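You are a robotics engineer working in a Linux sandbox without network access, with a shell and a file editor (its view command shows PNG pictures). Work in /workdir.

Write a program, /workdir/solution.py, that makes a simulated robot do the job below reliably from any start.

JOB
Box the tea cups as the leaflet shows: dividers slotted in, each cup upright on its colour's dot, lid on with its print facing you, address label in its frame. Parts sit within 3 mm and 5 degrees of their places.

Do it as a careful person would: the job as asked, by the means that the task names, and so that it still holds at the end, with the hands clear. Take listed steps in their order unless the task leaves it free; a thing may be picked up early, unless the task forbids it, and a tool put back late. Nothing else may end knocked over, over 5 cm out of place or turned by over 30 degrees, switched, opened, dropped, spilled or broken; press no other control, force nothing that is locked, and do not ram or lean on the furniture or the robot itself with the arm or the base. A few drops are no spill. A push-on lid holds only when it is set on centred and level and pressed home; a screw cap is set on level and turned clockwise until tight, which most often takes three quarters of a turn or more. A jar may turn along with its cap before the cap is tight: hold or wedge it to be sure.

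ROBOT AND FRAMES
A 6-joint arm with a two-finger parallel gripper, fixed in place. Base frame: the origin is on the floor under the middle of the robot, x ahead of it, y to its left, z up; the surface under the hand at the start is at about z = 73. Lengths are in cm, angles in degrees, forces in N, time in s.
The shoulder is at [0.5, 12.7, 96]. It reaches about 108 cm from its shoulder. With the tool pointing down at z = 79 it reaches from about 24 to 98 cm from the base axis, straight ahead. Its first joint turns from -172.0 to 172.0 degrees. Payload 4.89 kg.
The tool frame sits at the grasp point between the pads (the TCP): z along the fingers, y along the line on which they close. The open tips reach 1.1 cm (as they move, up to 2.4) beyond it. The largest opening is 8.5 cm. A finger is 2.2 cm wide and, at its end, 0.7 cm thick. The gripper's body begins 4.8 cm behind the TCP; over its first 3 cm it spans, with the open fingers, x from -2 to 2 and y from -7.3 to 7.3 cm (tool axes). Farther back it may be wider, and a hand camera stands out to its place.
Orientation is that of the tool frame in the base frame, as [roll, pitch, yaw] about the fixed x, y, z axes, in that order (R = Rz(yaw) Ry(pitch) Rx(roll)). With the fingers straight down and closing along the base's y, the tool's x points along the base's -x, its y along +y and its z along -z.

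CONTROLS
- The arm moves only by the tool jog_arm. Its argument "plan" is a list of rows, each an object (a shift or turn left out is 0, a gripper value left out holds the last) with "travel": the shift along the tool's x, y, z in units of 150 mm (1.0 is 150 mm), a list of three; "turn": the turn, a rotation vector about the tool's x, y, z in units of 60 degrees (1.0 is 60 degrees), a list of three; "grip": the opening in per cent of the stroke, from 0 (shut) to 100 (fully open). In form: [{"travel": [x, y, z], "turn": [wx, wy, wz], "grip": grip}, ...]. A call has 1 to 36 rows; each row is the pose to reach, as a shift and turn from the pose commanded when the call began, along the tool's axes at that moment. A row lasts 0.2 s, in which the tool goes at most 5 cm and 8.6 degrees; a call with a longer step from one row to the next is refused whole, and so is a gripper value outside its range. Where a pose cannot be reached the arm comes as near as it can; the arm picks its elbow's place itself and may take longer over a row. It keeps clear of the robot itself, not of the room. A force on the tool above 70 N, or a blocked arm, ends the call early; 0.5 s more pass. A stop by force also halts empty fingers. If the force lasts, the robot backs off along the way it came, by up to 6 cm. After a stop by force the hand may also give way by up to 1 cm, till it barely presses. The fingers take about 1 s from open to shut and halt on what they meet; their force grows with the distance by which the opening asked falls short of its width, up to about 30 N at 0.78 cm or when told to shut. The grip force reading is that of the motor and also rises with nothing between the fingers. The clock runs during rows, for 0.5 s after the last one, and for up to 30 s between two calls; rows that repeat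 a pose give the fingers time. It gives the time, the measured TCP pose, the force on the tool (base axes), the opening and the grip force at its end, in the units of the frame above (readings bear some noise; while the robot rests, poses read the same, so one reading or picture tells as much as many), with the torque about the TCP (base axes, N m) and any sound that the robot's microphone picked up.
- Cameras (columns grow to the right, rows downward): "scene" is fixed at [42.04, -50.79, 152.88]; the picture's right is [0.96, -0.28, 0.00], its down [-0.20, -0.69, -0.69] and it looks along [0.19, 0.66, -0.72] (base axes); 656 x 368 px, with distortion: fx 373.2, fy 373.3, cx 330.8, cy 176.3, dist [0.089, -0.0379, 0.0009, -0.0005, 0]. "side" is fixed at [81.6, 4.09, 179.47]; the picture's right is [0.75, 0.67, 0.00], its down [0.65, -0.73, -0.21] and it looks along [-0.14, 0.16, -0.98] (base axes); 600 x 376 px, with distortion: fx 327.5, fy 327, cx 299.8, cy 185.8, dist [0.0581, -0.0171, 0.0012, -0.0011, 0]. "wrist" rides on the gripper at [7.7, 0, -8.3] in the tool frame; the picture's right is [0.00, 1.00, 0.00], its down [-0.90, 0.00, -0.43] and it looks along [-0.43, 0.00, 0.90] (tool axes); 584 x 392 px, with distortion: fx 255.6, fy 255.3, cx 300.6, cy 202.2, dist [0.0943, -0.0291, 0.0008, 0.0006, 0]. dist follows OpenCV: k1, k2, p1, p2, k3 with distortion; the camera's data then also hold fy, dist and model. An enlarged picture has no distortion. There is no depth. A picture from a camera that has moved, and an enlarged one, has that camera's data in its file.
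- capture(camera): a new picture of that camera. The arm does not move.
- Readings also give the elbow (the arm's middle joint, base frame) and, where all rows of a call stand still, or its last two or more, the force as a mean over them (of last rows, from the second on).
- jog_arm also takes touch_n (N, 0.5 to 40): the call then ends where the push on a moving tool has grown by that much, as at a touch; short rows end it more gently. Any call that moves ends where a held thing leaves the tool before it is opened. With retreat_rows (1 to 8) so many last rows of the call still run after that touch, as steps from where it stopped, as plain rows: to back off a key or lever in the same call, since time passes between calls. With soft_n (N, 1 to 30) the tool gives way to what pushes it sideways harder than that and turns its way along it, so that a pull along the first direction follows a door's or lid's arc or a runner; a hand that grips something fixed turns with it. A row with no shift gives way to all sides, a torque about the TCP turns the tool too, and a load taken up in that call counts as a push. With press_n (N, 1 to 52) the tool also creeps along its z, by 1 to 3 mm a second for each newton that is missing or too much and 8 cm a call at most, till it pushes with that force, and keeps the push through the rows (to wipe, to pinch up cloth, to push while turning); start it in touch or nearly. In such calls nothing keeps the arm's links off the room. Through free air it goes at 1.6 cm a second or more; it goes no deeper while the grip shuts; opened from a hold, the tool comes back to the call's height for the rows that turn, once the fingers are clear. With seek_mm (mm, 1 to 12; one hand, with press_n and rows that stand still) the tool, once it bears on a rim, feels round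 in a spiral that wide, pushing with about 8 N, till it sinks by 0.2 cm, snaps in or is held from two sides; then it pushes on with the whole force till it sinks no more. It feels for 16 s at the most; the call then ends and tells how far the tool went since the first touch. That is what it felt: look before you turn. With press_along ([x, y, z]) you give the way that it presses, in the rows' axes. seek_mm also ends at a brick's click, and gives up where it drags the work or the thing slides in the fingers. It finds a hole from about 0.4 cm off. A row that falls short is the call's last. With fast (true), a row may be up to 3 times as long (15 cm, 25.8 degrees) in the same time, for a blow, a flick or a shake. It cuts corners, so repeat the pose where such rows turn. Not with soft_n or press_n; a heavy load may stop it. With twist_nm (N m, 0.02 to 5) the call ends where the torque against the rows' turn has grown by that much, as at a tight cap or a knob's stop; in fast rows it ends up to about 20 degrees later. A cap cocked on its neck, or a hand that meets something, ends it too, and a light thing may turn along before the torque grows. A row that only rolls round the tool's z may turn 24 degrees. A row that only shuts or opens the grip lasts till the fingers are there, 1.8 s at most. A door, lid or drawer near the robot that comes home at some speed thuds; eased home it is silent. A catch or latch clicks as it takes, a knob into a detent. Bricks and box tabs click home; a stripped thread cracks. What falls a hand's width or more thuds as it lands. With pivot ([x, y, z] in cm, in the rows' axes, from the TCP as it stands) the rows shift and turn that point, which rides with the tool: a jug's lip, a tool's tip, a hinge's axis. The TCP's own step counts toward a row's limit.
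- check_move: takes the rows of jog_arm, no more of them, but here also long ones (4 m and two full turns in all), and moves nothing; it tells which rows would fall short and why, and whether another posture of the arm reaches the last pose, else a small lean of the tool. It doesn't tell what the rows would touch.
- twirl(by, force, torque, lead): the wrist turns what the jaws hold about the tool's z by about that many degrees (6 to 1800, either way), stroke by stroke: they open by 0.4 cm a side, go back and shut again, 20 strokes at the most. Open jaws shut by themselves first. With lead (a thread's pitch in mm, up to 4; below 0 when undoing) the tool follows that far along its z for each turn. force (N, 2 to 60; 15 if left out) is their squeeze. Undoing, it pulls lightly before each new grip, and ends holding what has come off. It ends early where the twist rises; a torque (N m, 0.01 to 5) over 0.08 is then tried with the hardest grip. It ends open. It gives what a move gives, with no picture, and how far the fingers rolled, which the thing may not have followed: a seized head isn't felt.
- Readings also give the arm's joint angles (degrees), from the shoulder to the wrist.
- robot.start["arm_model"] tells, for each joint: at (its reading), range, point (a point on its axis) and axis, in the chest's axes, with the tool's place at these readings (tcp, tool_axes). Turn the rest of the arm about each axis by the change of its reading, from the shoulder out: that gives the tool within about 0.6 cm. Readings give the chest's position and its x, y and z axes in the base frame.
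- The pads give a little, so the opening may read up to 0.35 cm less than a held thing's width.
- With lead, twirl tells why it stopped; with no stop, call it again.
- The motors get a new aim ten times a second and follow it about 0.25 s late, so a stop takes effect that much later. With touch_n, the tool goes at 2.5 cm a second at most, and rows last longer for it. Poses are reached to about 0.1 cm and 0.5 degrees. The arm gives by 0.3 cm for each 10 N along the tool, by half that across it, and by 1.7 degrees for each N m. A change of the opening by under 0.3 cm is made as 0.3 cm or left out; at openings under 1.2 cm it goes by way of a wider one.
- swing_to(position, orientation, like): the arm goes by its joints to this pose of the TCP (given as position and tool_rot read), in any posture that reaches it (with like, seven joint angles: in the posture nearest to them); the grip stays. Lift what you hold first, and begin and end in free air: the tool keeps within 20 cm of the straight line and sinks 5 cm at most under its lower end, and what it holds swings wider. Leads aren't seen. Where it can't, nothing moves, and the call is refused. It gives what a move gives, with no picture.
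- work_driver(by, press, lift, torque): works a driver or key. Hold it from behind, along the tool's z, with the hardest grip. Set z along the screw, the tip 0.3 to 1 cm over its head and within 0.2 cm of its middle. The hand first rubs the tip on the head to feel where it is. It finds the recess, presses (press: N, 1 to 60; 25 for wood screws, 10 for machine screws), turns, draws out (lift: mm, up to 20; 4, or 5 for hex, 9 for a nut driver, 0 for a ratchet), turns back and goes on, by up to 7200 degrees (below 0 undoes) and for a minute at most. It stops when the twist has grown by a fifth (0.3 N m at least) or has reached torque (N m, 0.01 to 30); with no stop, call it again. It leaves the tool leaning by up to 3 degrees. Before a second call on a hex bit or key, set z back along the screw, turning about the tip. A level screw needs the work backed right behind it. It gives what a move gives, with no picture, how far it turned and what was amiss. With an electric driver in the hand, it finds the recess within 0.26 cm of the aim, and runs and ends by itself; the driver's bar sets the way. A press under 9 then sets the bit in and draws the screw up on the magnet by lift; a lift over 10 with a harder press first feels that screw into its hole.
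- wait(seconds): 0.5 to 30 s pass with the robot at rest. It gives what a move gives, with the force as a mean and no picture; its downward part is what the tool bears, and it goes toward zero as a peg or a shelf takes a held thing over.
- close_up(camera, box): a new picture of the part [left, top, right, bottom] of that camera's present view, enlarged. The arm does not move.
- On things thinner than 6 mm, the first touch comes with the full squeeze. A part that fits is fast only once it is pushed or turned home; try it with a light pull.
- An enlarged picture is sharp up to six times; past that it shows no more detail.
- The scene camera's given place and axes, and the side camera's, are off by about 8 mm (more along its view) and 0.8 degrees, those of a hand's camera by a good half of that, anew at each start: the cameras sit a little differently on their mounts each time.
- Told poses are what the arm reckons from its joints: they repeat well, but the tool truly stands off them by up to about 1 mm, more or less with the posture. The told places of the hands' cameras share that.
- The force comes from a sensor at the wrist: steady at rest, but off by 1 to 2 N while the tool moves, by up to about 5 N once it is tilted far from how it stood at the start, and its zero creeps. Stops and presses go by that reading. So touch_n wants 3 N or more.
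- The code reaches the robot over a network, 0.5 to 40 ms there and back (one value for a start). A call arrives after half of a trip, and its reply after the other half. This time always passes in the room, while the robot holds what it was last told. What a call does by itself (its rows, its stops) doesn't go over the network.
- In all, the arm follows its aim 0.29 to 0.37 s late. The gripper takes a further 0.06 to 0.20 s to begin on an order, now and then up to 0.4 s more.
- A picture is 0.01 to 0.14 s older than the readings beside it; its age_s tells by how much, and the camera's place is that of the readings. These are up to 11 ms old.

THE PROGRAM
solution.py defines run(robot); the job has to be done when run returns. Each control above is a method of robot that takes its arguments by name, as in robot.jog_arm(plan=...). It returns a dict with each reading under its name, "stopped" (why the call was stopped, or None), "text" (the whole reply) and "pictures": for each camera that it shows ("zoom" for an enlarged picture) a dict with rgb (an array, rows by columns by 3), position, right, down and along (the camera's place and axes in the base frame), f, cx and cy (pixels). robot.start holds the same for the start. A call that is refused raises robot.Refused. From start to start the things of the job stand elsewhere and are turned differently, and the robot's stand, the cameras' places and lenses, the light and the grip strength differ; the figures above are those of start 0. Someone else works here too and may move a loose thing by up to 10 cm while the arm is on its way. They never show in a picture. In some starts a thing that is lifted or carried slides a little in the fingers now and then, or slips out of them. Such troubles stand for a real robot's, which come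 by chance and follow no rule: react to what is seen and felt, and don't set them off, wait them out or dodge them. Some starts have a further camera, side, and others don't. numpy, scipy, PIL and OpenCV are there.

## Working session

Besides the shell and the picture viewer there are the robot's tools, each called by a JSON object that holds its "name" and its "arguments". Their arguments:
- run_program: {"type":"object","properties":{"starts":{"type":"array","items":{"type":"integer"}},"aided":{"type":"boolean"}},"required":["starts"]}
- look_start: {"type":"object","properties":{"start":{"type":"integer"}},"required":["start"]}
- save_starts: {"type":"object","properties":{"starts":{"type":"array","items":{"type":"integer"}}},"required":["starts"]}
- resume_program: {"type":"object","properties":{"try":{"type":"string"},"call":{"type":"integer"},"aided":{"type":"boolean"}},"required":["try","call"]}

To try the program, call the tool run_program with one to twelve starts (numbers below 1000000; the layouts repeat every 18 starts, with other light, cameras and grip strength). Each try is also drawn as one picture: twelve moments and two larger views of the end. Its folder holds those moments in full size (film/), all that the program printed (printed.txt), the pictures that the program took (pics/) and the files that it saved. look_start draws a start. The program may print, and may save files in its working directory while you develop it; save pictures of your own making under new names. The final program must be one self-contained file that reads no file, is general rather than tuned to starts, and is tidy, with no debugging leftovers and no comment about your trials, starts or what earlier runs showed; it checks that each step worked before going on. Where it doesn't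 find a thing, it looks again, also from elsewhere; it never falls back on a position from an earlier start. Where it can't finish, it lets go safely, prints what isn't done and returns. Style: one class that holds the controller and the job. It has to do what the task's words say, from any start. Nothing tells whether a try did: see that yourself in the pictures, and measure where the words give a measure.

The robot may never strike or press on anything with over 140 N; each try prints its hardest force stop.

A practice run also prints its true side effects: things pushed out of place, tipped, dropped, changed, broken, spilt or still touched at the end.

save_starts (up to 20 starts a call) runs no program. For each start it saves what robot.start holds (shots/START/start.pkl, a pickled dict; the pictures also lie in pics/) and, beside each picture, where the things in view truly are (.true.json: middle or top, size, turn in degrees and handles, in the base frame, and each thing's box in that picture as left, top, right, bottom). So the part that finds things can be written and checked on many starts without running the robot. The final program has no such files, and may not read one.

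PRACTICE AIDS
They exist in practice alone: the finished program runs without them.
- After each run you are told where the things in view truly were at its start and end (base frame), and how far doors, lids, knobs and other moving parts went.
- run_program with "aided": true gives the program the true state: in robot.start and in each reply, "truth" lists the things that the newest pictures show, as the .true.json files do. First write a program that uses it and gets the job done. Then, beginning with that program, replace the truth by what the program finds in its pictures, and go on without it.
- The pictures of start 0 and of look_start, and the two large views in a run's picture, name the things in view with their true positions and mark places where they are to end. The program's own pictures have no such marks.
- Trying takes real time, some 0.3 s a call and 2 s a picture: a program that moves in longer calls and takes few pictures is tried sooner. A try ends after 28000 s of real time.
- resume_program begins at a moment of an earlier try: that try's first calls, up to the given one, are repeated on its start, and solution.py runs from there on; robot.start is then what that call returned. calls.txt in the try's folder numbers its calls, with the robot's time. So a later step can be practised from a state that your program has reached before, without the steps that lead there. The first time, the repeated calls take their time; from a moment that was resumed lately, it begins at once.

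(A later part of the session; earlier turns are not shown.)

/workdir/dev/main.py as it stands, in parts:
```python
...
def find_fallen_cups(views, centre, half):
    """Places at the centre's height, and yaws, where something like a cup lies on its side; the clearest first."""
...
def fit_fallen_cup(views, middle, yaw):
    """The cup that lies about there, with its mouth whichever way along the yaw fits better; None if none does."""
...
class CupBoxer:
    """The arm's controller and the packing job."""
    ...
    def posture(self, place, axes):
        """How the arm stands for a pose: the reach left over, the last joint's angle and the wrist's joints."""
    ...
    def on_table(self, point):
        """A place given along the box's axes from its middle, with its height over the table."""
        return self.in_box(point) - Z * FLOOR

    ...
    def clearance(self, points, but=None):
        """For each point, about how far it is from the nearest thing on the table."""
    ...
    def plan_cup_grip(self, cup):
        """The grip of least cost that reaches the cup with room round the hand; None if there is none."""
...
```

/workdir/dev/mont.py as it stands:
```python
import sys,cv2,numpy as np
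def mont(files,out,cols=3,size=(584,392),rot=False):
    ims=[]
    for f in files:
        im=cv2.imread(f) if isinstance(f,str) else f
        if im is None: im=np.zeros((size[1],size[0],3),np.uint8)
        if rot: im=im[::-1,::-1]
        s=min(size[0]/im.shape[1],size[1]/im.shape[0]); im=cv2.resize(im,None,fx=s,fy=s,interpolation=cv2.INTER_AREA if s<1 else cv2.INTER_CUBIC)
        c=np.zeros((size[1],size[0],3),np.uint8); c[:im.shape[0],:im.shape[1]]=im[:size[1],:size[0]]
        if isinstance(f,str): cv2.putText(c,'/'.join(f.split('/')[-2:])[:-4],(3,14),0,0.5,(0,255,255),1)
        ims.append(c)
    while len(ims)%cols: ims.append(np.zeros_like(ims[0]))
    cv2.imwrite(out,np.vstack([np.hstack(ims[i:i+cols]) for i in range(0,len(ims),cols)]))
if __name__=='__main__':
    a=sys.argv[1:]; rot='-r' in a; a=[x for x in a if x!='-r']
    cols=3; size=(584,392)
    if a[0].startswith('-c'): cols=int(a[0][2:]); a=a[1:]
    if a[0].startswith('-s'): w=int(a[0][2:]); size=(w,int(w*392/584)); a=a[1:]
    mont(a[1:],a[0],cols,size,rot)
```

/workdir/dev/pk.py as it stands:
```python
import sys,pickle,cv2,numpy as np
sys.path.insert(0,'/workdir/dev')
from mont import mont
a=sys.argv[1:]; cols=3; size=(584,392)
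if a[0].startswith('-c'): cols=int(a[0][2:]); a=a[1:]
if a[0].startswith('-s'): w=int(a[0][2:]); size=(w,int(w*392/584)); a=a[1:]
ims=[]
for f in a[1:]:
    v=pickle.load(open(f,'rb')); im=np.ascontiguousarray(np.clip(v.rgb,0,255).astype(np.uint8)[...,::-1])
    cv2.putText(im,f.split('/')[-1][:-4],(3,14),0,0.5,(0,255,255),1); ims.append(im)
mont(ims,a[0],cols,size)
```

View /workdir/v/ends_095.png

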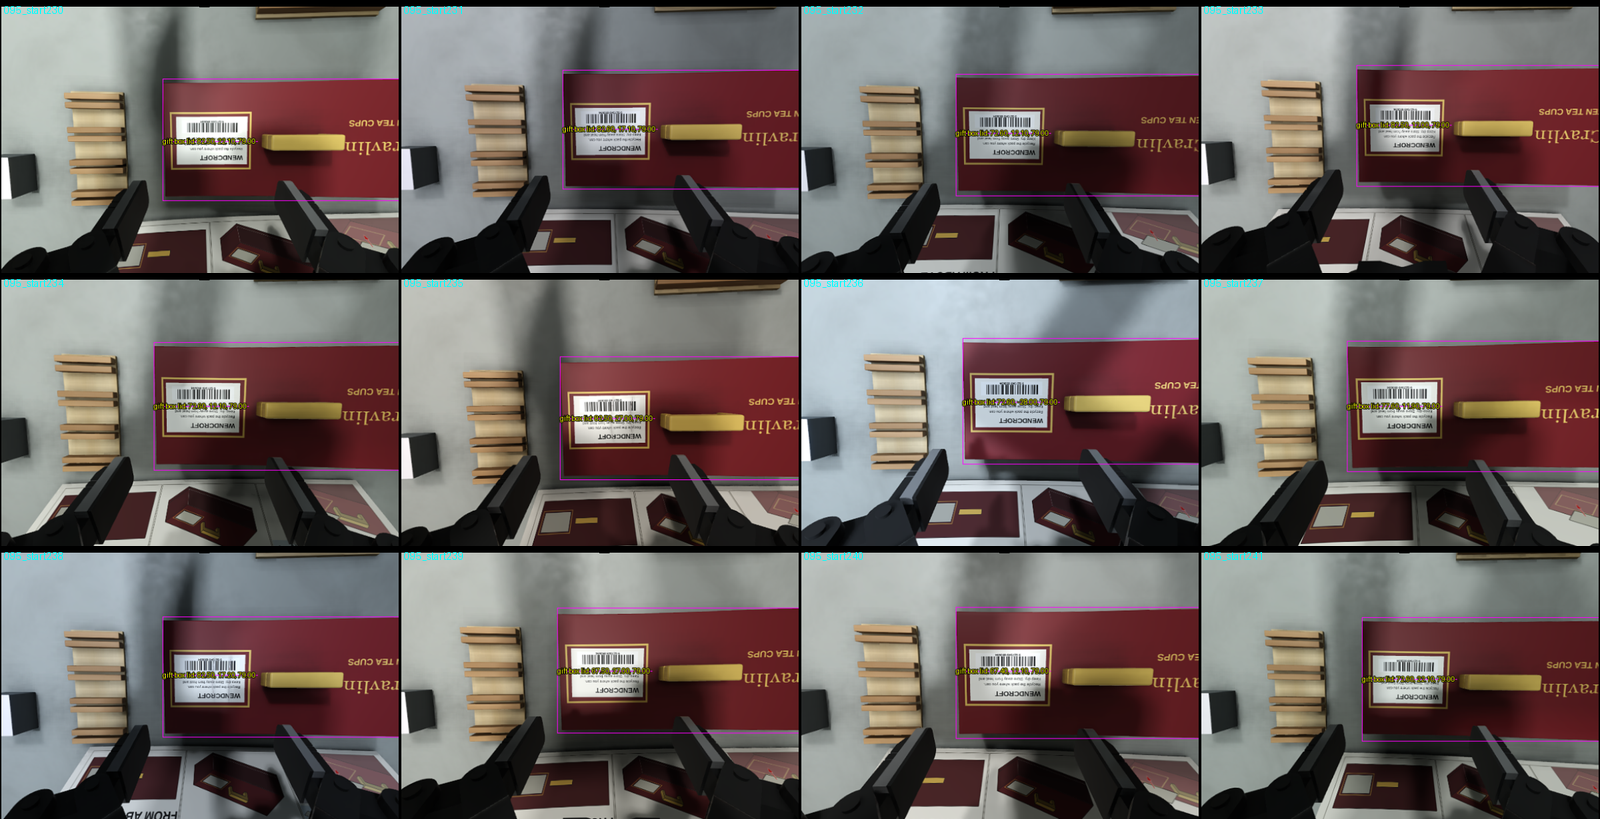

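{"name": "run_program", "arguments": {"starts": [242,243,244,245,246,247,248,249,250,251,252,253]}}

```text
start 242: the program ran to its end; ended at 835 s after 369 calls; force stops 0; side effects: none; picture: runs/096_start242/film.png
truly, at the start (base frame, cm): long divider middle [70.0, 13.0, 75.5], turned -90.0 degrees; short divider middle [82.5, -17.0, 75.5], turned -90.0 degrees; short divider middle [87.0, -17.0, 75.5], turned -90.0 degrees; short divider middle [91.5, -17.0, 75.5], turned -90.0 degrees; short divider middle [96.0, -17.0, 75.5], turned -90.0 degrees; blue tea cup middle [85.4, 33.8, 76.1], turned 24.0 degrees; green tea cup middle [65.7, 5.8, 76.1], turned -103.0 degrees; yellow tea cup middle [65.6, 14.8, 76.1], turned 118.0 degrees; red tea cup middle [79.1, 25.9, 76.1], turned 165.0 degrees; white tea cup middle [86.4, 25.3, 76.1], turned -60.0 degrees; yellow tea cup middle [93.6, 41.5, 76.1], turned -62.0 degrees; red tea cup middle [62.7, 26.4, 76.1], turned 30.0 degrees; white tea cup middle [69.6, 43.2, 76.1], turned 160.0 degrees; blue tea cup middle [77.2, 11.3, 76.1], turned 107.0 degrees; green tea cup middle [77.8, 36.5, 76.1], turned 42.0 degrees; gift box lid middle [69.5, -15.5, 77.8], turned 98.0 degrees
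truly, at the end (base frame, cm): long divider middle [87.5, 7.1, 76.2], turned -90.0 degrees; short divider middle [87.4, 14.4, 76.2], turned 0.0 degrees; short divider middle [87.5, 4.6, 76.2], turned 0.0 degrees; short divider middle [87.5, -0.3, 76.2], turned 0.0 degrees; short divider middle [87.5, 9.5, 76.2], turned 0.0 degrees; blue tea cup middle [85.0, 16.9, 77.3], turned 25.0 degrees; green tea cup middle [90.0, -2.6, 77.3], turned -103.0 degrees; yellow tea cup middle [89.8, 17.0, 77.3], turned 117.0 degrees; red tea cup middle [85.0, 2.2, 77.3], turned 166.0 degrees; white tea cup middle [85.0, -2.7, 77.3], turned -55.0 degrees; yellow tea cup middle [85.1, 7.1, 77.3], turned -62.0 degrees; red tea cup middle [90.0, 12.0, 77.3], turned 30.0 degrees; white tea cup middle [89.9, 7.1, 77.3], turned 161.0 degrees; blue tea cup middle [89.9, 2.1, 77.3], turned 88.0 degrees; green tea cup middle [85.0, 12.0, 77.3], turned 42.0 degrees; gift box lid middle [87.5, 7.0, 79.0], turned -90.0 degrees
Done: the cups are boxed, the lid is on and the label is in its frame.

start 243: the program ran to its end; ended at 841 s after 374 calls; force stops 0; side effects: none; picture: runs/096_start243/film.png
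truly, at the start (base frame, cm): long divider middle [55.0, 23.0, 75.5], turned -90.0 degrees; short divider middle [67.5, -7.0, 75.5], turned -90.0 degrees; short divider middle [72.0, -7.0, 75.5], turned -90.0 degrees; short divider middle [76.5, -7.0, 75.5], turned -90.0 degrees; short divider middle [81.0, -7.0, 75.5], turned -90.0 degrees; blue tea cup middle [60.3, 38.1, 76.1], turned -29.0 degrees; green tea cup middle [70.0, 45.4, 76.1], turned -101.0 degrees; yellow tea cup middle [50.2, 51.5, 76.1], turned -130.0 degrees; red tea cup middle [48.7, 42.9, 76.1], turned 105.0 degrees; white tea cup middle [78.1, 48.8, 76.1], turned 99.0 degrees; yellow tea cup middle [78.4, 39.1, 76.1], turned 132.0 degrees; red tea cup middle [64.3, 55.9, 76.1], turned 40.0 degrees; white tea cup middle [94.4, 47.0, 76.1], turned 145.0 degrees; blue tea cup middle [61.7, 29.0, 76.1], turned -38.0 degrees; green tea cup middle [62.8, 47.1, 76.1], turned 101.0 degrees; gift box lid middle [56.1, -6.4, 77.8], turned -94.0 degrees
truly, at the end (base frame, cm): long divider middle [72.5, 17.1, 76.2], turned -90.0 degrees; short divider middle [72.5, 19.5, 76.2], turned 0.0 degrees; short divider middle [72.6, 9.7, 76.2], turned 0.0 degrees; short divider middle [72.5, 24.4, 76.2], turned 0.0 degrees; short divider middle [72.5, 14.6, 76.2], turned 0.0 degrees; blue tea cup middle [70.1, 26.9, 77.3], turned -29.0 degrees; green tea cup middle [70.0, 22.1, 77.3], turned -101.0 degrees; yellow tea cup middle [74.9, 26.9, 77.3], turned -130.0 degrees; red tea cup middle [75.0, 22.0, 77.3], turned 105.0 degrees; white tea cup middle [74.9, 17.1, 77.3], turned 99.0 degrees; yellow tea cup middle [70.1, 17.1, 77.3], turned 133.0 degrees; red tea cup middle [70.0, 12.2, 77.3], turned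 40.0 degrees; white tea cup middle [70.0, 7.3, 77.3], turned 144.0 degrees; blue tea cup middle [74.9, 12.2, 77.3], turned -48.0 degrees; green tea cup middle [75.0, 7.4, 77.3], turned 101.0 degrees; gift box lid middle [72.5, 17.2, 79.0], turned -90.0 degrees
Done: the cups are boxed, the lid is on and the label is in its frame.

start 244: the program ran to its end; ended at 1045 s after 474 calls; force stops 0; side effects: none; picture: runs/096_start244/film.png
truly, at the start (base frame, cm): long divider middle [65.0, 23.0, 75.5], turned -90.0 degrees; short divider middle [77.5, -7.0, 75.5], turned -90.0 degrees; short divider middle [82.0, -7.0, 75.5], turned -90.0 degrees; short divider middle [86.5, -7.0, 75.5], turned -90.0 degrees; short divider middle [91.0, -7.0, 75.5], turned -90.0 degrees; blue tea cup middle [75.0, 36.6, 76.1], turned 3.0 degrees; green tea cup middle [78.9, 51.7, 76.1], turned -76.0 degrees; yellow tea cup middle [89.8, 54.7, 76.1], turned -44.0 degrees; red tea cup middle [71.8, 43.2, 76.1], turned 30.0 degrees; white tea cup middle [93.4, 35.5, 76.1], turned -35.0 degrees; yellow tea cup middle [94.9, 28.8, 76.1], turned -84.0 degrees; red tea cup middle [70.1, 22.6, 76.1], turned 65.0 degrees; white tea cup middle [68.6, 52.4, 76.1], turned 38.0 degrees; blue tea cup middle [98.5, 48.9, 76.1], turned 117.0 degrees; green tea cup middle [59.4, 32.4, 76.1], turned 119.0 degrees; gift box lid middle [65.2, -8.2, 77.8], turned -93.0 degrees
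truly, at the end (base frame, cm): long divider middle [82.4, 17.1, 76.2], turned -90.0 degrees; short divider middle [82.5, 24.4, 76.2], turned 0.0 degrees; short divider middle [82.4, 14.6, 76.2], turned 0.0 degrees; short divider middle [82.4, 9.7, 76.2], turned 0.0 degrees; short divider middle [82.5, 19.6, 76.2], turned 0.0 degrees; blue tea cup middle [84.9, 12.2, 77.3], turned 2.0 degrees; green tea cup middle [79.9, 22.0, 77.3], turned -77.0 degrees; yellow tea cup middle [80.0, 17.1, 77.3], turned -44.0 degrees; red tea cup middle [79.9, 12.2, 77.3], turned 30.0 degrees; white tea cup middle [79.9, 7.3, 77.3], turned -35.0 degrees; yellow tea cup middle [84.9, 26.9, 77.3], turned -84.0 degrees; red tea cup middle [84.9, 22.0, 77.3], turned 65.0 degrees; white tea cup middle [84.8, 17.1, 77.3], turned 37.0 degrees; blue tea cup middle [80.0, 26.9, 77.3], turned 117.0 degrees; green tea cup middle [84.8, 7.3, 77.3], turned 119.0 degrees; gift box lid middle [82.4, 17.1, 79.0], turned -90.0 degrees
!! slot_divider #43 a divider slipped out of the fingers
!! not home divider_is_home #46
!! slot_divider #69 a divider slipped out of the fingers
!! not home divider_is_home #72
Done: the cups are boxed, the lid is on and the label is in its frame.

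start 245: the program ran to its end; ended at 883 s after 427 calls; force stops 0; side effects: none; picture: runs/096_start245/film.png
truly, at the start (base frame, cm): long divider middle [60.0, 23.0, 75.5], turned -90.0 degrees; short divider middle [72.5, -7.0, 75.5], turned -90.0 degrees; short divider middle [77.0, -7.0, 75.5], turned -90.0 degrees; short divider middle [81.5, -7.0, 75.5], turned -90.0 degrees; short divider middle [86.0, -7.0, 75.5], turned -90.0 degrees; blue tea cup middle [64.9, 7.8, 76.1], turned -27.0 degrees; green tea cup middle [83.6, 46.3, 76.1], turned 2.0 degrees; yellow tea cup middle [67.8, 35.2, 76.1], turned 77.0 degrees; red tea cup middle [55.5, 47.1, 76.1], turned 136.0 degrees; white tea cup middle [76.1, 45.2, 76.1], turned -57.0 degrees; yellow tea cup middle [66.3, 16.4, 76.1], turned -81.0 degrees; red tea cup middle [53.8, 35.2, 76.1], turned 107.0 degrees; white tea cup middle [78.0, 37.4, 76.1], turned -6.0 degrees; blue tea cup middle [97.4, 41.1, 76.1], turned -98.0 degrees; green tea cup middle [65.1, 24.2, 76.1], turned 112.0 degrees; gift box lid middle [60.7, -10.8, 77.8], turned -94.0 degrees
truly, at the end (base frame, cm): long divider middle [77.5, 17.0, 76.2], turned -90.0 degrees; short divider middle [77.5, 19.5, 76.2], turned 0.0 degrees; short divider middle [77.5, 24.3, 76.2], turned 0.0 degrees; short divider middle [77.5, 14.5, 76.2], turned 0.0 degrees; short divider middle [77.5, 9.6, 76.2], turned 0.0 degrees; blue tea cup middle [79.9, 12.0, 77.3], turned -37.0 degrees; green tea cup middle [74.9, 22.0, 77.3], turned 2.0 degrees; yellow tea cup middle [75.0, 17.1, 77.3], turned 77.0 degrees; red tea cup middle [75.1, 12.1, 77.3], turned 135.0 degrees; white tea cup middle [75.1, 7.2, 77.3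], turned -55.0 degrees; yellow tea cup middle [79.9, 26.9, 77.3], turned -90.0 degrees; red tea cup middle [79.9, 21.9, 77.3], turned 107.0 degrees; white tea cup middle [79.9, 17.0, 77.3], turned -7.0 degrees; blue tea cup middle [75.0, 26.8, 77.3], turned -98.0 degrees; green tea cup middle [80.0, 7.2, 77.3], turned 111.0 degrees; gift box lid middle [77.6, 17.1, 79.0], turned -90.0 degrees
!! put_cup #182 a yellow cup slipped out of the fingers
!! not home cup_is_home #186
!! not home cup_is_home #229
Done: the cups are boxed, the lid is on and the label is in its frame.

start 246: the program ran to its end; ended at 819 s after 379 calls; force stops 0; side effects: none; picture: runs/096_start246/film.png
truly, at the start (base frame, cm): long divider middle [70.0, 28.0, 75.5], turned -90.0 degrees; short divider middle [82.5, -2.0, 75.5], turned -90.0 degrees; short divider middle [87.0, -2.0, 75.5], turned -90.0 degrees; short divider middle [91.5, -2.0, 75.5], turned -90.0 degrees; short divider middle [96.0, -2.0, 75.5], turned -90.0 degrees; blue tea cup middle [76.9, 20.2, 76.1], turned -165.0 degrees; green tea cup middle [76.2, 51.7, 76.1], turned 70.0 degrees; yellow tea cup middle [63.0, 55.9, 76.1], turned 158.0 degrees; red tea cup middle [62.8, 43.3, 76.1], turned -25.0 degrees; white tea cup middle [65.5, 33.1, 76.1], turned 45.0 degrees; yellow tea cup middle [89.7, 42.5, 76.1], turned 167.0 degrees; red tea cup middle [70.5, 58.5, 76.1], turned 92.0 degrees; white tea cup middle [78.1, 59.5, 76.1], turned 177.0 degrees; blue tea cup middle [90.5, 57.2, 76.1], turned 50.0 degrees; green tea cup middle [69.8, 52.3, 76.1], turned 7.0 degrees; gift box lid middle [72.1, 0.2, 77.8], turned -94.0 degrees
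truly, at the end (base frame, cm): long divider middle [87.5, 22.1, 76.2], turned -90.0 degrees; short divider middle [87.5, 24.5, 76.2], turned 0.0 degrees; short divider middle [87.5, 19.6, 76.2], turned 0.0 degrees; short divider middle [87.5, 14.7, 76.2], turned 0.0 degrees; short divider middle [87.5, 29.4, 76.2], turned 0.0 degrees; blue tea cup middle [90.0, 17.1, 77.3], turned -150.0 degrees; green tea cup middle [85.0, 27.0, 77.3], turned 69.0 degrees; yellow tea cup middle [90.0, 31.8, 77.3], turned 158.0 degrees; red tea cup middle [90.0, 27.0, 77.3], turned -25.0 degrees; white tea cup middle [90.0, 22.1, 77.3], turned 45.0 degrees; yellow tea cup middle [85.1, 22.1, 77.3], turned 167.0 degrees; red tea cup middle [85.1, 17.2, 77.3], turned 93.0 degrees; white tea cup middle [85.1, 12.2, 77.3], turned 177.0 degrees; blue tea cup middle [85.1, 31.9, 77.3], turned 50.0 degrees; green tea cup middle [90.0, 12.2, 77.3], turned 11.0 degrees; gift box lid middle [87.5, 22.1, 79.0], turned -90.0 degrees
Done: the cups are boxed, the lid is on and the label is in its frame.

start 247: the program ran to its end; ended at 1098 s after 510 calls; force stops 0; side effects: none; picture: runs/096_start247/film.png
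truly, at the start (base frame, cm): long divider middle [60.0, 33.0, 75.5], turned -90.0 degrees; short divider middle [72.5, 3.0, 75.5], turned -90.0 degrees; short divider middle [77.0, 3.0, 75.5], turned -90.0 degrees; short divider middle [81.5, 3.0, 75.5], turned -90.0 degrees; short divider middle [86.0, 3.0, 75.5], turned -90.0 degrees; blue tea cup middle [53.0, 35.6, 76.1], turned 82.0 degrees; green tea cup middle [62.9, 53.8, 76.1], turned 4.0 degrees; yellow tea cup middle [63.3, 65.1, 76.1], turned -143.0 degrees; red tea cup middle [66.7, 23.3, 76.1], turned -90.0 degrees; white tea cup middle [90.3, 57.6, 76.1], turned 87.0 degrees; yellow tea cup middle [66.4, 34.2, 76.1], turned 175.0 degrees; red tea cup middle [72.8, 54.0, 76.1], turned 115.0 degrees; white tea cup middle [64.5, 45.8, 76.1], turned 158.0 degrees; blue tea cup middle [83.5, 51.4, 76.1], turned -178.0 degrees; green tea cup middle [55.6, 50.4, 76.1], turned 129.0 degrees; gift box lid middle [62.0, 0.9, 77.8], turned -82.0 degrees
truly, at the end (base frame, cm): long divider middle [77.5, 27.1, 76.2], turned -90.0 degrees; short divider middle [77.5, 29.5, 76.2], turned -180.0 degrees; short divider middle [77.4, 24.6, 76.2], turned -180.0 degrees; short divider middle [77.4, 19.7, 76.2], turned -180.0 degrees; short divider middle [77.5, 34.4, 76.2], turned -180.0 degrees; blue tea cup middle [80.0, 22.2, 77.3], turned 73.0 degrees; green tea cup middle [75.1, 32.0, 77.3], turned 4.0 degrees; yellow tea cup middle [75.1, 27.0, 77.3], turned -143.0 degrees; red tea cup middle [79.9, 32.0, 77.3], turned -99.0 degrees; white tea cup middle [75.2, 17.3, 77.3], turned 28.0 degrees; yellow tea cup middle [80.0, 36.9, 77.3], turned 171.0 degrees; red tea cup middle [75.0, 22.2, 77.3], turned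 115.0 degrees; white tea cup middle [80.0, 27.2, 77.3], turned 159.0 degrees; blue tea cup middle [75.0, 36.9, 77.3], turned -178.0 degrees; green tea cup middle [80.1, 17.3, 77.3], turned 130.0 degrees; gift box lid middle [77.6, 27.1, 79.0], turned -90.0 degrees
!! slide_in #135 a divider does not go into its place
!! not home divider_is_home #151
!! take_cup #267 a blue cup is not where it was seen
!! not home cup_is_home #271
Done: the cups are boxed, the lid is on and the label is in its frame.

start 248: the program ran to its end; ended at 1036 s after 475 calls; force stops 0; side effects: none; picture: runs/096_start248/film.png
truly, at the start (base frame, cm): long divider middle [65.0, 28.0, 75.5], turned -90.0 degrees; short divider middle [77.5, -2.0, 75.5], turned -90.0 degrees; short divider middle [82.0, -2.0, 75.5], turned -90.0 degrees; short divider middle [86.5, -2.0, 75.5], turned -90.0 degrees; short divider middle [91.0, -2.0, 75.5], turned -90.0 degrees; blue tea cup middle [82.9, 59.6, 76.1], turned 71.0 degrees; green tea cup middle [92.9, 51.8, 76.1], turned 72.0 degrees; yellow tea cup middle [60.2, 58.3, 76.1], turned 29.0 degrees; red tea cup middle [69.8, 42.7, 76.1], turned -111.0 degrees; white tea cup middle [59.8, 48.8, 76.1], turned 95.0 degrees; yellow tea cup middle [85.9, 43.6, 76.1], turned -96.0 degrees; red tea cup middle [57.4, 33.2, 76.1], turned -65.0 degrees; white tea cup middle [69.8, 53.0, 76.1], turned 10.0 degrees; blue tea cup middle [81.5, 50.3, 76.1], turned 78.0 degrees; green tea cup middle [77.2, 39.3, 76.1], turned 17.0 degrees; gift box lid middle [63.2, -5.1, 77.8], turned -88.0 degrees
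truly, at the end (base frame, cm): long divider middle [82.5, 22.1, 76.2], turned -90.0 degrees; short divider middle [82.5, 29.4, 76.2], turned 0.0 degrees; short divider middle [82.5, 24.5, 76.2], turned 0.0 degrees; short divider middle [82.5, 14.7, 76.2], turned 0.0 degrees; short divider middle [82.5, 19.6, 76.2], turned 0.0 degrees; blue tea cup middle [80.0, 31.8, 77.3], turned 71.0 degrees; green tea cup middle [97.7, 48.0, 75.0], turned 54.0 degrees; yellow tea cup middle [84.9, 31.9, 77.3], turned 29.0 degrees; red tea cup middle [80.1, 17.1, 77.3], turned -112.0 degrees; white tea cup middle [85.0, 22.1, 77.3], turned 96.0 degrees; yellow tea cup middle [80.1, 22.0, 77.3], turned -96.0 degrees; red tea cup middle [84.9, 27.0, 77.3], turned -67.0 degrees; white tea cup middle [80.1, 12.2, 77.3], turned 13.0 degrees; blue tea cup middle [85.0, 17.0, 77.3], turned 77.0 degrees; green tea cup middle [84.9, 12.2, 77.3], turned 27.0 degrees; gift box lid middle [63.2, -5.1, 77.8], turned -88.0 degrees
!! slot_divider #157 a divider slipped out of the fingers
!! not home divider_is_home #160
!! take_cup #240 a red cup is not where it was seen
!! not home cup_is_home #244
!! put_cup #338 a green cup slipped out of the fingers
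!! not home cup_is_home #342
!! pack_cup #382 no green cup was found
!! not home cup_is_home #386
!! pack_cup #416 no green cup was found
!! not home cup_is_home #420
!! pack_cup #436 no green cup was found
!! not home cup_is_home #440
!! pack_cup #470 no green cup was found
!! not home cup_is_home #474
Stopped: no green cup was found. Not done: cup 9 (green), the lid, taking the label, sticking the label on.

start 249: the program ran to its end; ended at 943 s after 464 calls; force stops 0; side effects: none; picture: runs/096_start249/film.png
truly, at the start (base frame, cm): long divider middle [65.0, 23.0, 75.5], turned -90.0 degrees; short divider middle [77.5, -7.0, 75.5], turned -90.0 degrees; short divider middle [82.0, -7.0, 75.5], turned -90.0 degrees; short divider middle [86.5, -7.0, 75.5], turned -90.0 degrees; short divider middle [91.0, -7.0, 75.5], turned -90.0 degrees; blue tea cup middle [70.2, 29.6, 76.1], turned -113.0 degrees; green tea cup middle [71.9, 14.8, 76.1], turned 52.0 degrees; yellow tea cup middle [101.7, 45.3, 76.1], turned -54.0 degrees; red tea cup middle [63.3, 53.0, 76.1], turned 28.0 degrees; white tea cup middle [77.7, 36.7, 76.1], turned 147.0 degrees; yellow tea cup middle [94.8, 48.5, 76.1], turned 105.0 degrees; red tea cup middle [88.2, 44.0, 76.1], turned 175.0 degrees; white tea cup middle [59.3, 36.0, 76.1], turned 154.0 degrees; blue tea cup middle [76.9, 46.0, 76.1], turned -98.0 degrees; green tea cup middle [57.6, 29.0, 76.1], turned 110.0 degrees; gift box lid middle [65.2, -6.9, 77.8], turned -95.0 degrees
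truly, at the end (base frame, cm): long divider middle [82.6, 17.0, 76.2], turned -90.0 degrees; short divider middle [82.6, 19.5, 76.2], turned 0.0 degrees; short divider middle [82.6, 14.6, 76.2], turned 0.0 degrees; short divider middle [82.5, 9.7, 76.2], turned 0.0 degrees; short divider middle [82.6, 24.4, 76.2], turned 0.0 degrees; blue tea cup middle [85.0, 12.2, 77.3], turned -114.0 degrees; green tea cup middle [80.0, 22.0, 77.3], turned 37.0 degrees; yellow tea cup middle [80.0, 17.1, 77.3], turned -27.0 degrees; red tea cup middle [85.0, 21.9, 77.3], turned 28.0 degrees; white tea cup middle [80.0, 7.2, 77.3], turned 147.0 degrees; yellow tea cup middle [85.0, 26.7, 77.3], turned 106.0 degrees; red tea cup middle [80.2, 12.1, 77.3], turned 175.0 degrees; white tea cup middle [85.0, 17.1, 77.3], turned 151.0 degrees; blue tea cup middle [80.0, 26.8, 77.3], turned -98.0 degrees; green tea cup middle [85.1, 7.2, 77.3], turned 110.0 degrees; gift box lid middle [82.7, 17.0, 79.0], turned -90.0 degrees
!! take_cup #187 a white cup is not where it was seen
!! not home cup_is_home #191
Done: the cups are boxed, the lid is on and the label is in its frame.

start 250: the program ran to its end; ended at 807 s after 371 calls; force stops 0; side effects: none; picture: runs/096_start250/film.png
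truly, at the start (base frame, cm): long divider middle [55.0, 18.0, 75.5], turned -90.0 degrees; short divider middle [67.5, -12.0, 75.5], turned -90.0 degrees; short divider middle [72.0, -12.0, 75.5], turned -90.0 degrees; short divider middle [76.5, -12.0, 75.5], turned -90.0 degrees; short divider middle [81.0, -12.0, 75.5], turned -90.0 degrees; blue tea cup middle [64.7, 34.7, 76.1], turned -91.0 degrees; green tea cup middle [59.9, 5.3, 76.1], turned -115.0 degrees; yellow tea cup middle [49.7, 21.6, 76.1], turned -68.0 degrees; red tea cup middle [52.1, 44.9, 76.1], turned -6.0 degrees; white tea cup middle [75.4, 33.3, 76.1], turned 39.0 degrees; yellow tea cup middle [62.5, 12.4, 76.1], turned -80.0 degrees; red tea cup middle [59.9, 44.2, 76.1], turned 36.0 degrees; white tea cup middle [68.4, 47.1, 76.1], turned -57.0 degrees; blue tea cup middle [86.0, 43.2, 76.1], turned 22.0 degrees; green tea cup middle [54.5, 34.9, 76.1], turned -70.0 degrees; gift box lid middle [54.0, -16.0, 77.8], turned -96.0 degrees
truly, at the end (base frame, cm): long divider middle [72.5, 12.0, 76.2], turned -90.0 degrees; short divider middle [72.5, 14.4, 76.2], turned 0.0 degrees; short divider middle [72.5, 19.3, 76.2], turned 0.0 degrees; short divider middle [72.5, 9.5, 76.2], turned 0.0 degrees; short divider middle [72.5, 4.6, 76.2], turned 0.0 degrees; blue tea cup middle [74.9, 7.1, 77.3], turned -91.0 degrees; green tea cup middle [74.9, 2.2, 77.3], turned -115.0 degrees; yellow tea cup middle [75.0, 21.9, 77.3], turned -68.0 degrees; red tea cup middle [75.0, 16.9, 77.3], turned -6.0 degrees; white tea cup middle [75.0, 12.0, 77.3], turned 39.0 degrees; yellow tea cup middle [70.0, 12.1, 77.3], turned -105.0 degrees; red tea cup middle [70.1, 7.1, 77.3], turned 36.0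 degrees; white tea cup middle [70.1, 2.2, 77.3], turned -57.0 degrees; blue tea cup middle [70.1, 21.9, 77.3], turned 22.0 degrees; green tea cup middle [70.1, 17.0, 77.3], turned -70.0 degrees; gift box lid middle [72.6, 12.0, 79.0], turned -90.0 degrees
!! take_cup #245 a blue cup is not where it was seen
!! not home cup_is_home #249
Done: the cups are boxed, the lid is on and the label is in its frame.

start 251: the program ran to its end; ended at 768 s after 353 calls; force stops 0; side effects: none; picture: runs/096_start251/film.png
truly, at the start (base frame, cm): long divider middle [65.0, 18.0, 75.5], turned -90.0 degrees; short divider middle [77.5, -12.0, 75.5], turned -90.0 degrees; short divider middle [82.0, -12.0, 75.5], turned -90.0 degrees; short divider middle [86.5, -12.0, 75.5], turned -90.0 degrees; short divider middle [91.0, -12.0, 75.5], turned -90.0 degrees; blue tea cup middle [65.8, 40.7, 76.1], turned 31.0 degrees; green tea cup middle [63.3, 51.4, 76.1], turned 47.0 degrees; yellow tea cup middle [73.1, 46.3, 76.1], turned -59.0 degrees; red tea cup middle [59.4, 30.9, 76.1], turned -175.0 degrees; white tea cup middle [59.8, 9.3, 76.1], turned -35.0 degrees; yellow tea cup middle [71.8, 16.4, 76.1], turned 156.0 degrees; red tea cup middle [80.3, 33.9, 76.1], turned -4.0 degrees; white tea cup middle [71.8, 33.5, 76.1], turned 132.0 degrees; blue tea cup middle [85.0, 42.2, 76.1], turned -60.0 degrees; green tea cup middle [91.7, 31.4, 76.1], turned -25.0 degrees; gift box lid middle [63.8, -11.8, 77.8], turned -96.0 degrees
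truly, at the end (base frame, cm): long divider middle [82.4, 11.9, 76.2], turned -90.0 degrees; short divider middle [82.4, 14.4, 76.2], turned 0.0 degrees; short divider middle [82.4, 19.3, 76.2], turned 0.0 degrees; short divider middle [82.5, 4.6, 76.2], turned 0.0 degrees; short divider middle [82.5, 9.5, 76.2], turned 0.0 degrees; blue tea cup middle [85.0, 6.9, 77.3], turned 31.0 degrees; green tea cup middle [84.9, 2.1, 77.3], turned 47.0 degrees; yellow tea cup middle [80.1, 11.9, 77.3], turned -59.0 degrees; red tea cup middle [85.0, 16.8, 77.3], turned -174.0 degrees; white tea cup middle [84.9, 11.9, 77.3], turned -35.0 degrees; yellow tea cup middle [85.0, 21.8, 77.3], turned 145.0 degrees; red tea cup middle [80.1, 7.0, 77.3], turned -4.0 degrees; white tea cup middle [80.1, 2.0, 77.3], turned 132.0 degrees; blue tea cup middle [80.0, 21.8, 77.3], turned -61.0 degrees; green tea cup middle [80.0, 16.9, 77.3], turned -25.0 degrees; gift box lid middle [82.5, 12.0, 79.0], turned -90.0 degrees
Done: the cups are boxed, the lid is on and the label is in its frame.

start 252: the program ran to its end; ended at 816 s after 370 calls; force stops 0; side effects: none; picture: runs/096_start252/film.png
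truly, at the start (base frame, cm): long divider middle [55.0, 18.0, 75.5], turned -90.0 degrees; short divider middle [67.5, -12.0, 75.5], turned -90.0 degrees; short divider middle [72.0, -12.0, 75.5], turned -90.0 degrees; short divider middle [76.5, -12.0, 75.5], turned -90.0 degrees; short divider middle [81.0, -12.0, 75.5], turned -90.0 degrees; blue tea cup middle [61.6, 8.8, 76.1], turned 17.0 degrees; green tea cup middle [62.6, 32.5, 76.1], turned -168.0 degrees; yellow tea cup middle [60.2, 24.6, 76.1], turned 45.0 degrees; red tea cup middle [54.4, 36.4, 76.1], turned -79.0 degrees; white tea cup middle [67.7, 50.1, 76.1], turned 64.0 degrees; yellow tea cup middle [71.0, 30.6, 76.1], turned 104.0 degrees; red tea cup middle [48.1, 27.6, 76.1], turned -131.0 degrees; white tea cup middle [88.9, 45.8, 76.1], turned -142.0 degrees; blue tea cup middle [59.2, 45.9, 76.1], turned 154.0 degrees; green tea cup middle [80.8, 34.0, 76.1], turned -167.0 degrees; gift box lid middle [55.2, -13.0, 77.8], turned -84.0 degrees
truly, at the end (base frame, cm): long divider middle [72.5, 12.0, 76.2], turned -90.0 degrees; short divider middle [72.5, 14.4, 76.2], turned 0.0 degrees; short divider middle [72.5, 9.6, 76.2], turned 0.0 degrees; short divider middle [72.4, 19.3, 76.2], turned 0.0 degrees; short divider middle [72.5, 4.6, 76.2], turned 0.0 degrees; blue tea cup middle [74.9, 7.1, 77.3], turned 7.0 degrees; green tea cup middle [74.9, 2.2, 77.3], turned -168.0 degrees; yellow tea cup middle [74.9, 21.8, 77.3], turned 45.0 degrees; red tea cup middle [70.1, 7.1, 77.3], turned -79.0 degrees; white tea cup middle [75.0, 12.0, 77.3], turned 51.0 degrees; yellow tea cup middle [70.0, 12.0, 77.3], turned 104.0 degrees; red tea cup middle [74.9, 16.9, 77.3], turned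 -131.0 degrees; white tea cup middle [70.0, 2.2, 77.3], turned -142.0 degrees; blue tea cup middle [70.0, 21.8, 77.3], turned 155.0 degrees; green tea cup middle [70.0, 16.9, 77.3], turned -167.0 degrees; gift box lid middle [72.5, 12.0, 79.0], turned -90.0 degrees
!! take_cup #150 a white cup is not where it was seen
!! not home cup_is_home #154
Done: the cups are boxed, the lid is on and the label is in its frame.

start 253: the program ran to its end; ended at 907 s after 420 calls; force stops 0; side effects: none; picture: runs/096_start253/film.png
truly, at the start (base frame, cm): long divider middle [65.0, 33.0, 75.5], turned -90.0 degrees; short divider middle [77.5, 3.0, 75.5], turned -90.0 degrees; short divider middle [82.0, 3.0, 75.5], turned -90.0 degrees; short divider middle [86.5, 3.0, 75.5], turned -90.0 degrees; short divider middle [91.0, 3.0, 75.5], turned -90.0 degrees; blue tea cup middle [59.8, 47.8, 76.1], turned 136.0 degrees; green tea cup middle [70.4, 43.4, 76.1], turned -87.0 degrees; yellow tea cup middle [81.2, 53.4, 76.1], turned -91.0 degrees; red tea cup middle [60.2, 26.0, 76.1], turned 37.0 degrees; white tea cup middle [71.4, 31.1, 76.1], turned 123.0 degrees; yellow tea cup middle [86.9, 60.9, 76.1], turned -111.0 degrees; red tea cup middle [74.5, 50.6, 76.1], turned -94.0 degrees; white tea cup middle [59.7, 59.3, 76.1], turned -3.0 degrees; blue tea cup middle [87.4, 50.6, 76.1], turned 92.0 degrees; green tea cup middle [79.7, 60.1, 76.1], turned -164.0 degrees; gift box lid middle [65.4, 1.2, 77.8], turned -87.0 degrees
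truly, at the end (base frame, cm): long divider middle [82.5, 27.1, 76.2], turned -90.0 degrees; short divider middle [82.5, 34.5, 76.2], turned -180.0 degrees; short divider middle [82.6, 24.6, 76.2], turned -180.0 degrees; short divider middle [82.5, 19.7, 76.2], turned -180.0 degrees; short divider middle [82.5, 29.6, 76.2], turned 180.0 degrees; blue tea cup middle [85.0, 22.1, 77.3], turned 136.0 degrees; green tea cup middle [85.0, 17.4, 77.3], turned -87.0 degrees; yellow tea cup middle [85.0, 37.0, 77.3], turned -91.0 degrees; red tea cup middle [85.0, 32.0, 77.3], turned 36.0 degrees; white tea cup middle [85.0, 27.1, 77.3], turned 123.0 degrees; yellow tea cup middle [80.2, 27.1, 77.3], turned -112.0 degrees; red tea cup middle [80.2, 22.2, 77.3], turned -94.0 degrees; white tea cup middle [80.1, 17.3, 77.3], turned -4.0 degrees; blue tea cup middle [80.1, 36.9, 77.3], turned 92.0 degrees; green tea cup middle [80.0, 32.0, 77.3], turned -164.0 degrees; gift box lid middle [82.5, 27.1, 79.0], turned -90.0 degrees
!! take_cup #282 a blue cup is not where it was seen
!! not home cup_is_home #286
Done: the cups are boxed, the lid is on and the label is in its frame.
```

```bash
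cd /workdir && ls runs/096_start248 | grep "v3[4-9]\|v4" | tr '\n' ' '; grep -n "fit_fallen\|^> survey\|axis=" runs/096_start248/log.txt | tail -50 | cut -c1-150 | grep -v "80\.[3-5][0-9]\] axis"; python3 dev/pk.py -c4 -s440 v/m.png $(ls runs/096_start248/v3[4-5]*survey.pkl | tail -4) $(ls runs/096_start248/v41*survey.pkl | tail -4)
```

```text
v342_cup_is_home.pkl v344_survey.pkl v346_survey.pkl v348_survey.pkl v350_survey.pkl v352_survey.pkl v354_survey.pkl v356_survey.pkl v358_survey.pkl v360_take_cup.pkl v362_take_cup.pkl v371_take_cup.pkl v373_take_cup.pkl v382_cup_is_home.pkl v386_cup_is_home.pkl v388_survey.pkl v390_survey.pkl v392_survey.pkl v394_survey.pkl v396_survey.pkl v398_survey.pkl v400_survey.pkl v402_survey.pkl v404_survey.pkl v406_survey.pkl v408_survey.pkl v410_survey.pkl v412_survey.pkl v414_survey.pkl v416_survey.pkl v420_cup_is_home.pkl v422_survey.pkl v424_survey.pkl v426_survey.pkl v428_survey.pkl v430_survey.pkl v432_survey.pkl v434_survey.pkl v436_survey.pkl v440_cup_is_home.pkl v442_survey.pkl v444_survey.pkl v446_survey.pkl v448_survey.pkl v450_survey.pkl v452_survey.pkl v454_survey.pkl v456_survey.pkl v458_survey.pkl v460_survey.pkl v462_survey.pkl v464_survey.pkl v466_survey.pkl v468_survey.pkl v470_survey.pkl v474_cup_is_home.pkl 752:> take_cup {place=[82.88, 59.67, 79.17] axis=[0.0, 0.0, 1.0] colour=blue share=0.91} #358
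753:> plan_cup_grip {place=[82.88, 59.67, 79.17] axis=[0.0, 0.0, 1.0] colour=blue share=0.91} #358
758:< note_cups {place=[82.89, 59.68, 79.17] axis=[0.0, 0.0, 1.0] colour=blue share=0.65}
762:< note_cups {place=[82.88, 59.65, 79.17] axis=[0.0, 0.0, 1.0] colour=blue share=0.58}
768:< take_cup {place=[82.88, 59.65, 79.17] axis=[0.0, 0.0, 1.0] colour=blue}
769:> set_cup_aside {place=[82.88, 59.65, 79.17] axis=[0.0, 0.0, 1.0] colour=blue} #365
770:> put_cup {place=[82.88, 59.65, 79.17] axis=[0.0, 0.0, 1.0] colour=blue} [76.65, 54.31, 79.17] R[0.0, 0.0, 0.0] #365
777:> take_cup {place=[76.65, 54.31, 79.17] axis=[0.0, 0.0, 1.0] colour=blue} #369
778:> plan_cup_grip {place=[76.65, 54.31, 79.17] axis=[0.0, 0.0, 1.0] colour=blue} #369
783:< note_cups {place=[76.6, 54.25, 79.17] axis=[0.0, 0.0, 1.0] colour=blue share=0.96}
787:< note_cups {place=[76.65, 54.28, 79.17] axis=[0.0, 0.0, 1.0] colour=blue share=0.79}
793:< take_cup {place=[76.65, 54.28, 79.17] axis=[0.0, 0.0, 1.0] colour=blue}
794:> put_cup {place=[76.65, 54.28, 79.17] axis=[0.0, 0.0, 1.0] colour=blue} [80.04, 31.8, 80.47] R[0.0, 0.0, 0.0] #376
817:> survey #386
870:> survey #420
887:  = fit_fallen_cup None
913:> survey #440
```

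View /workdir/v/m.png

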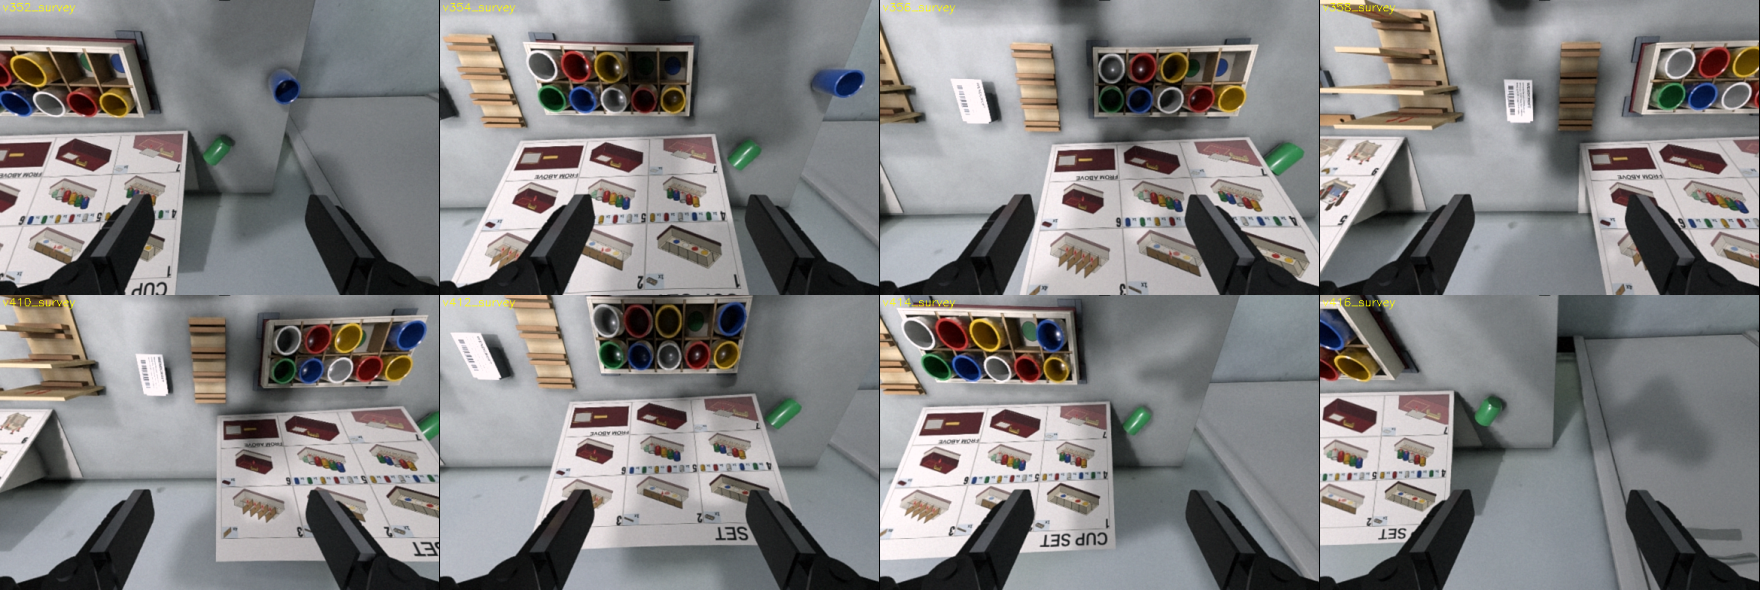

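```bash
cd /workdir && cat > dev/a248.py <<'E'
import sys,pickle,glob,re,numpy as np
sys.path.insert(0,'/workdir/dev')
import main as M
Z=M.Z
def load(f):
    c=M.CupBoxer.__new__(M.CupBoxer); vars(c).update(pickle.load(open(f,'rb')))
    def meets(p,a):
        w,b,m,fo=c.posture(p,a).joints; s=(b-fo)/np.linalg.norm(b-fo)
        return a[:,2]@s<-0.83 or c.posture(p,a).spare>50
    c.meets_itself=meets; return c
d='/workdir/runs/096_start248/'
c=load(d+'state416.pkl')
def views(a,b):
    out=[]
    for n in range(a,b+1,2):
        v=pickle.load(open(d+f'v{n}_survey.pkl','rb')); v.rgb=np.asarray(v.rgb,np.float32); out.append(v)
    return out
op=M.peaks
M.peaks=lambda s,t,w:[(print('  peak',round(float(s[i]),2),end=''),i)[1] for i in op(s,0.5,w)[:6]]
for a,b,half in((344,358,[31,46]),(388,416,[40,56]),(422,436,[31,46])):
    V=views(a,b)
    f=M.find_fallen_cups(V,c.on_table([-2,0,0])+Z*2.1,np.array(half)); print()
    for p,y in f: print(p.round(1),y,c.clearance(p-Z*.5).round(1))
    k=M.fit_fallen_cup(V,np.array([97.7,48,c.table+2.1]),135); print(k)
print(c.leaflet)
if k:
    c.cups.append(k); g=c.plan_cup_grip(k); print(g)
E
python3 dev/a248.py
```

```text
  peak 0.94  peak 0.89  peak 0.83  peak 0.82  peak 0.8  peak 0.78
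[88.6 -1.4 75.1] 90.0 0.9
[84.2 -1.4 75.1] 90.0 1.1
[79.6 -1.4 75.1] 90.0 0.9
[ 53.3 -13.7  75.1] 90.0 4.4
[ 85.6 -13.8  75.1] 0.0 -1.9
[ 63.8 -17.   75.1] 0.0 -1.5
namespace(place=array([100.12770893,  46.0716245 ,  75.06803617]), axis=array([ 0.80477982, -0.59354103,  0.00620415]), colour='green')
  peak 0.86  peak 0.81  peak 0.81  peak 0.79  peak 0.78  peak 0.65
[79.7 -1.5 75.1] 90.0 1.0
[83.9 -1.7 75.1] 90.0 0.8
[88.6 -1.8 75.1] 90.0 0.9
[98.2 47.8 75.1] 144.0 5.3
[ 85.7 -13.5  75.1] 0.0 -1.9
[79.9 33.4 75.1] 0.0 -1.6
namespace(place=array([100.24796132,  46.04651528,  74.95092099]), axis=array([ 0.78751699, -0.61627187,  0.00509653]), colour='green')
  peak 0.89  peak 0.87  peak 0.84  peak 0.81  peak 0.8  peak 0.77
[88.6 -1.4 75.1] 90.0 0.9
[84.2 -1.4 75.1] 90.0 1.1
[79.6 -1.4 75.1] 90.0 0.9
[ 85.7 -14.   75.1] 0.0 -1.9
[ 53.3 -13.5  75.1] 90.0 4.4
[98.  48.  75.1] 144.0 5.5
namespace(place=array([100.17096435,  46.18355362,  75.00302965]), axis=array([ 0.82657878, -0.56209785, -0.02852239]), colour='green')
namespace(place=array([94.478549  , 20.41810595, 73.467338  ]), yaw=np.float64(3.0), score=np.float64(0.8917922377586365))
None
```

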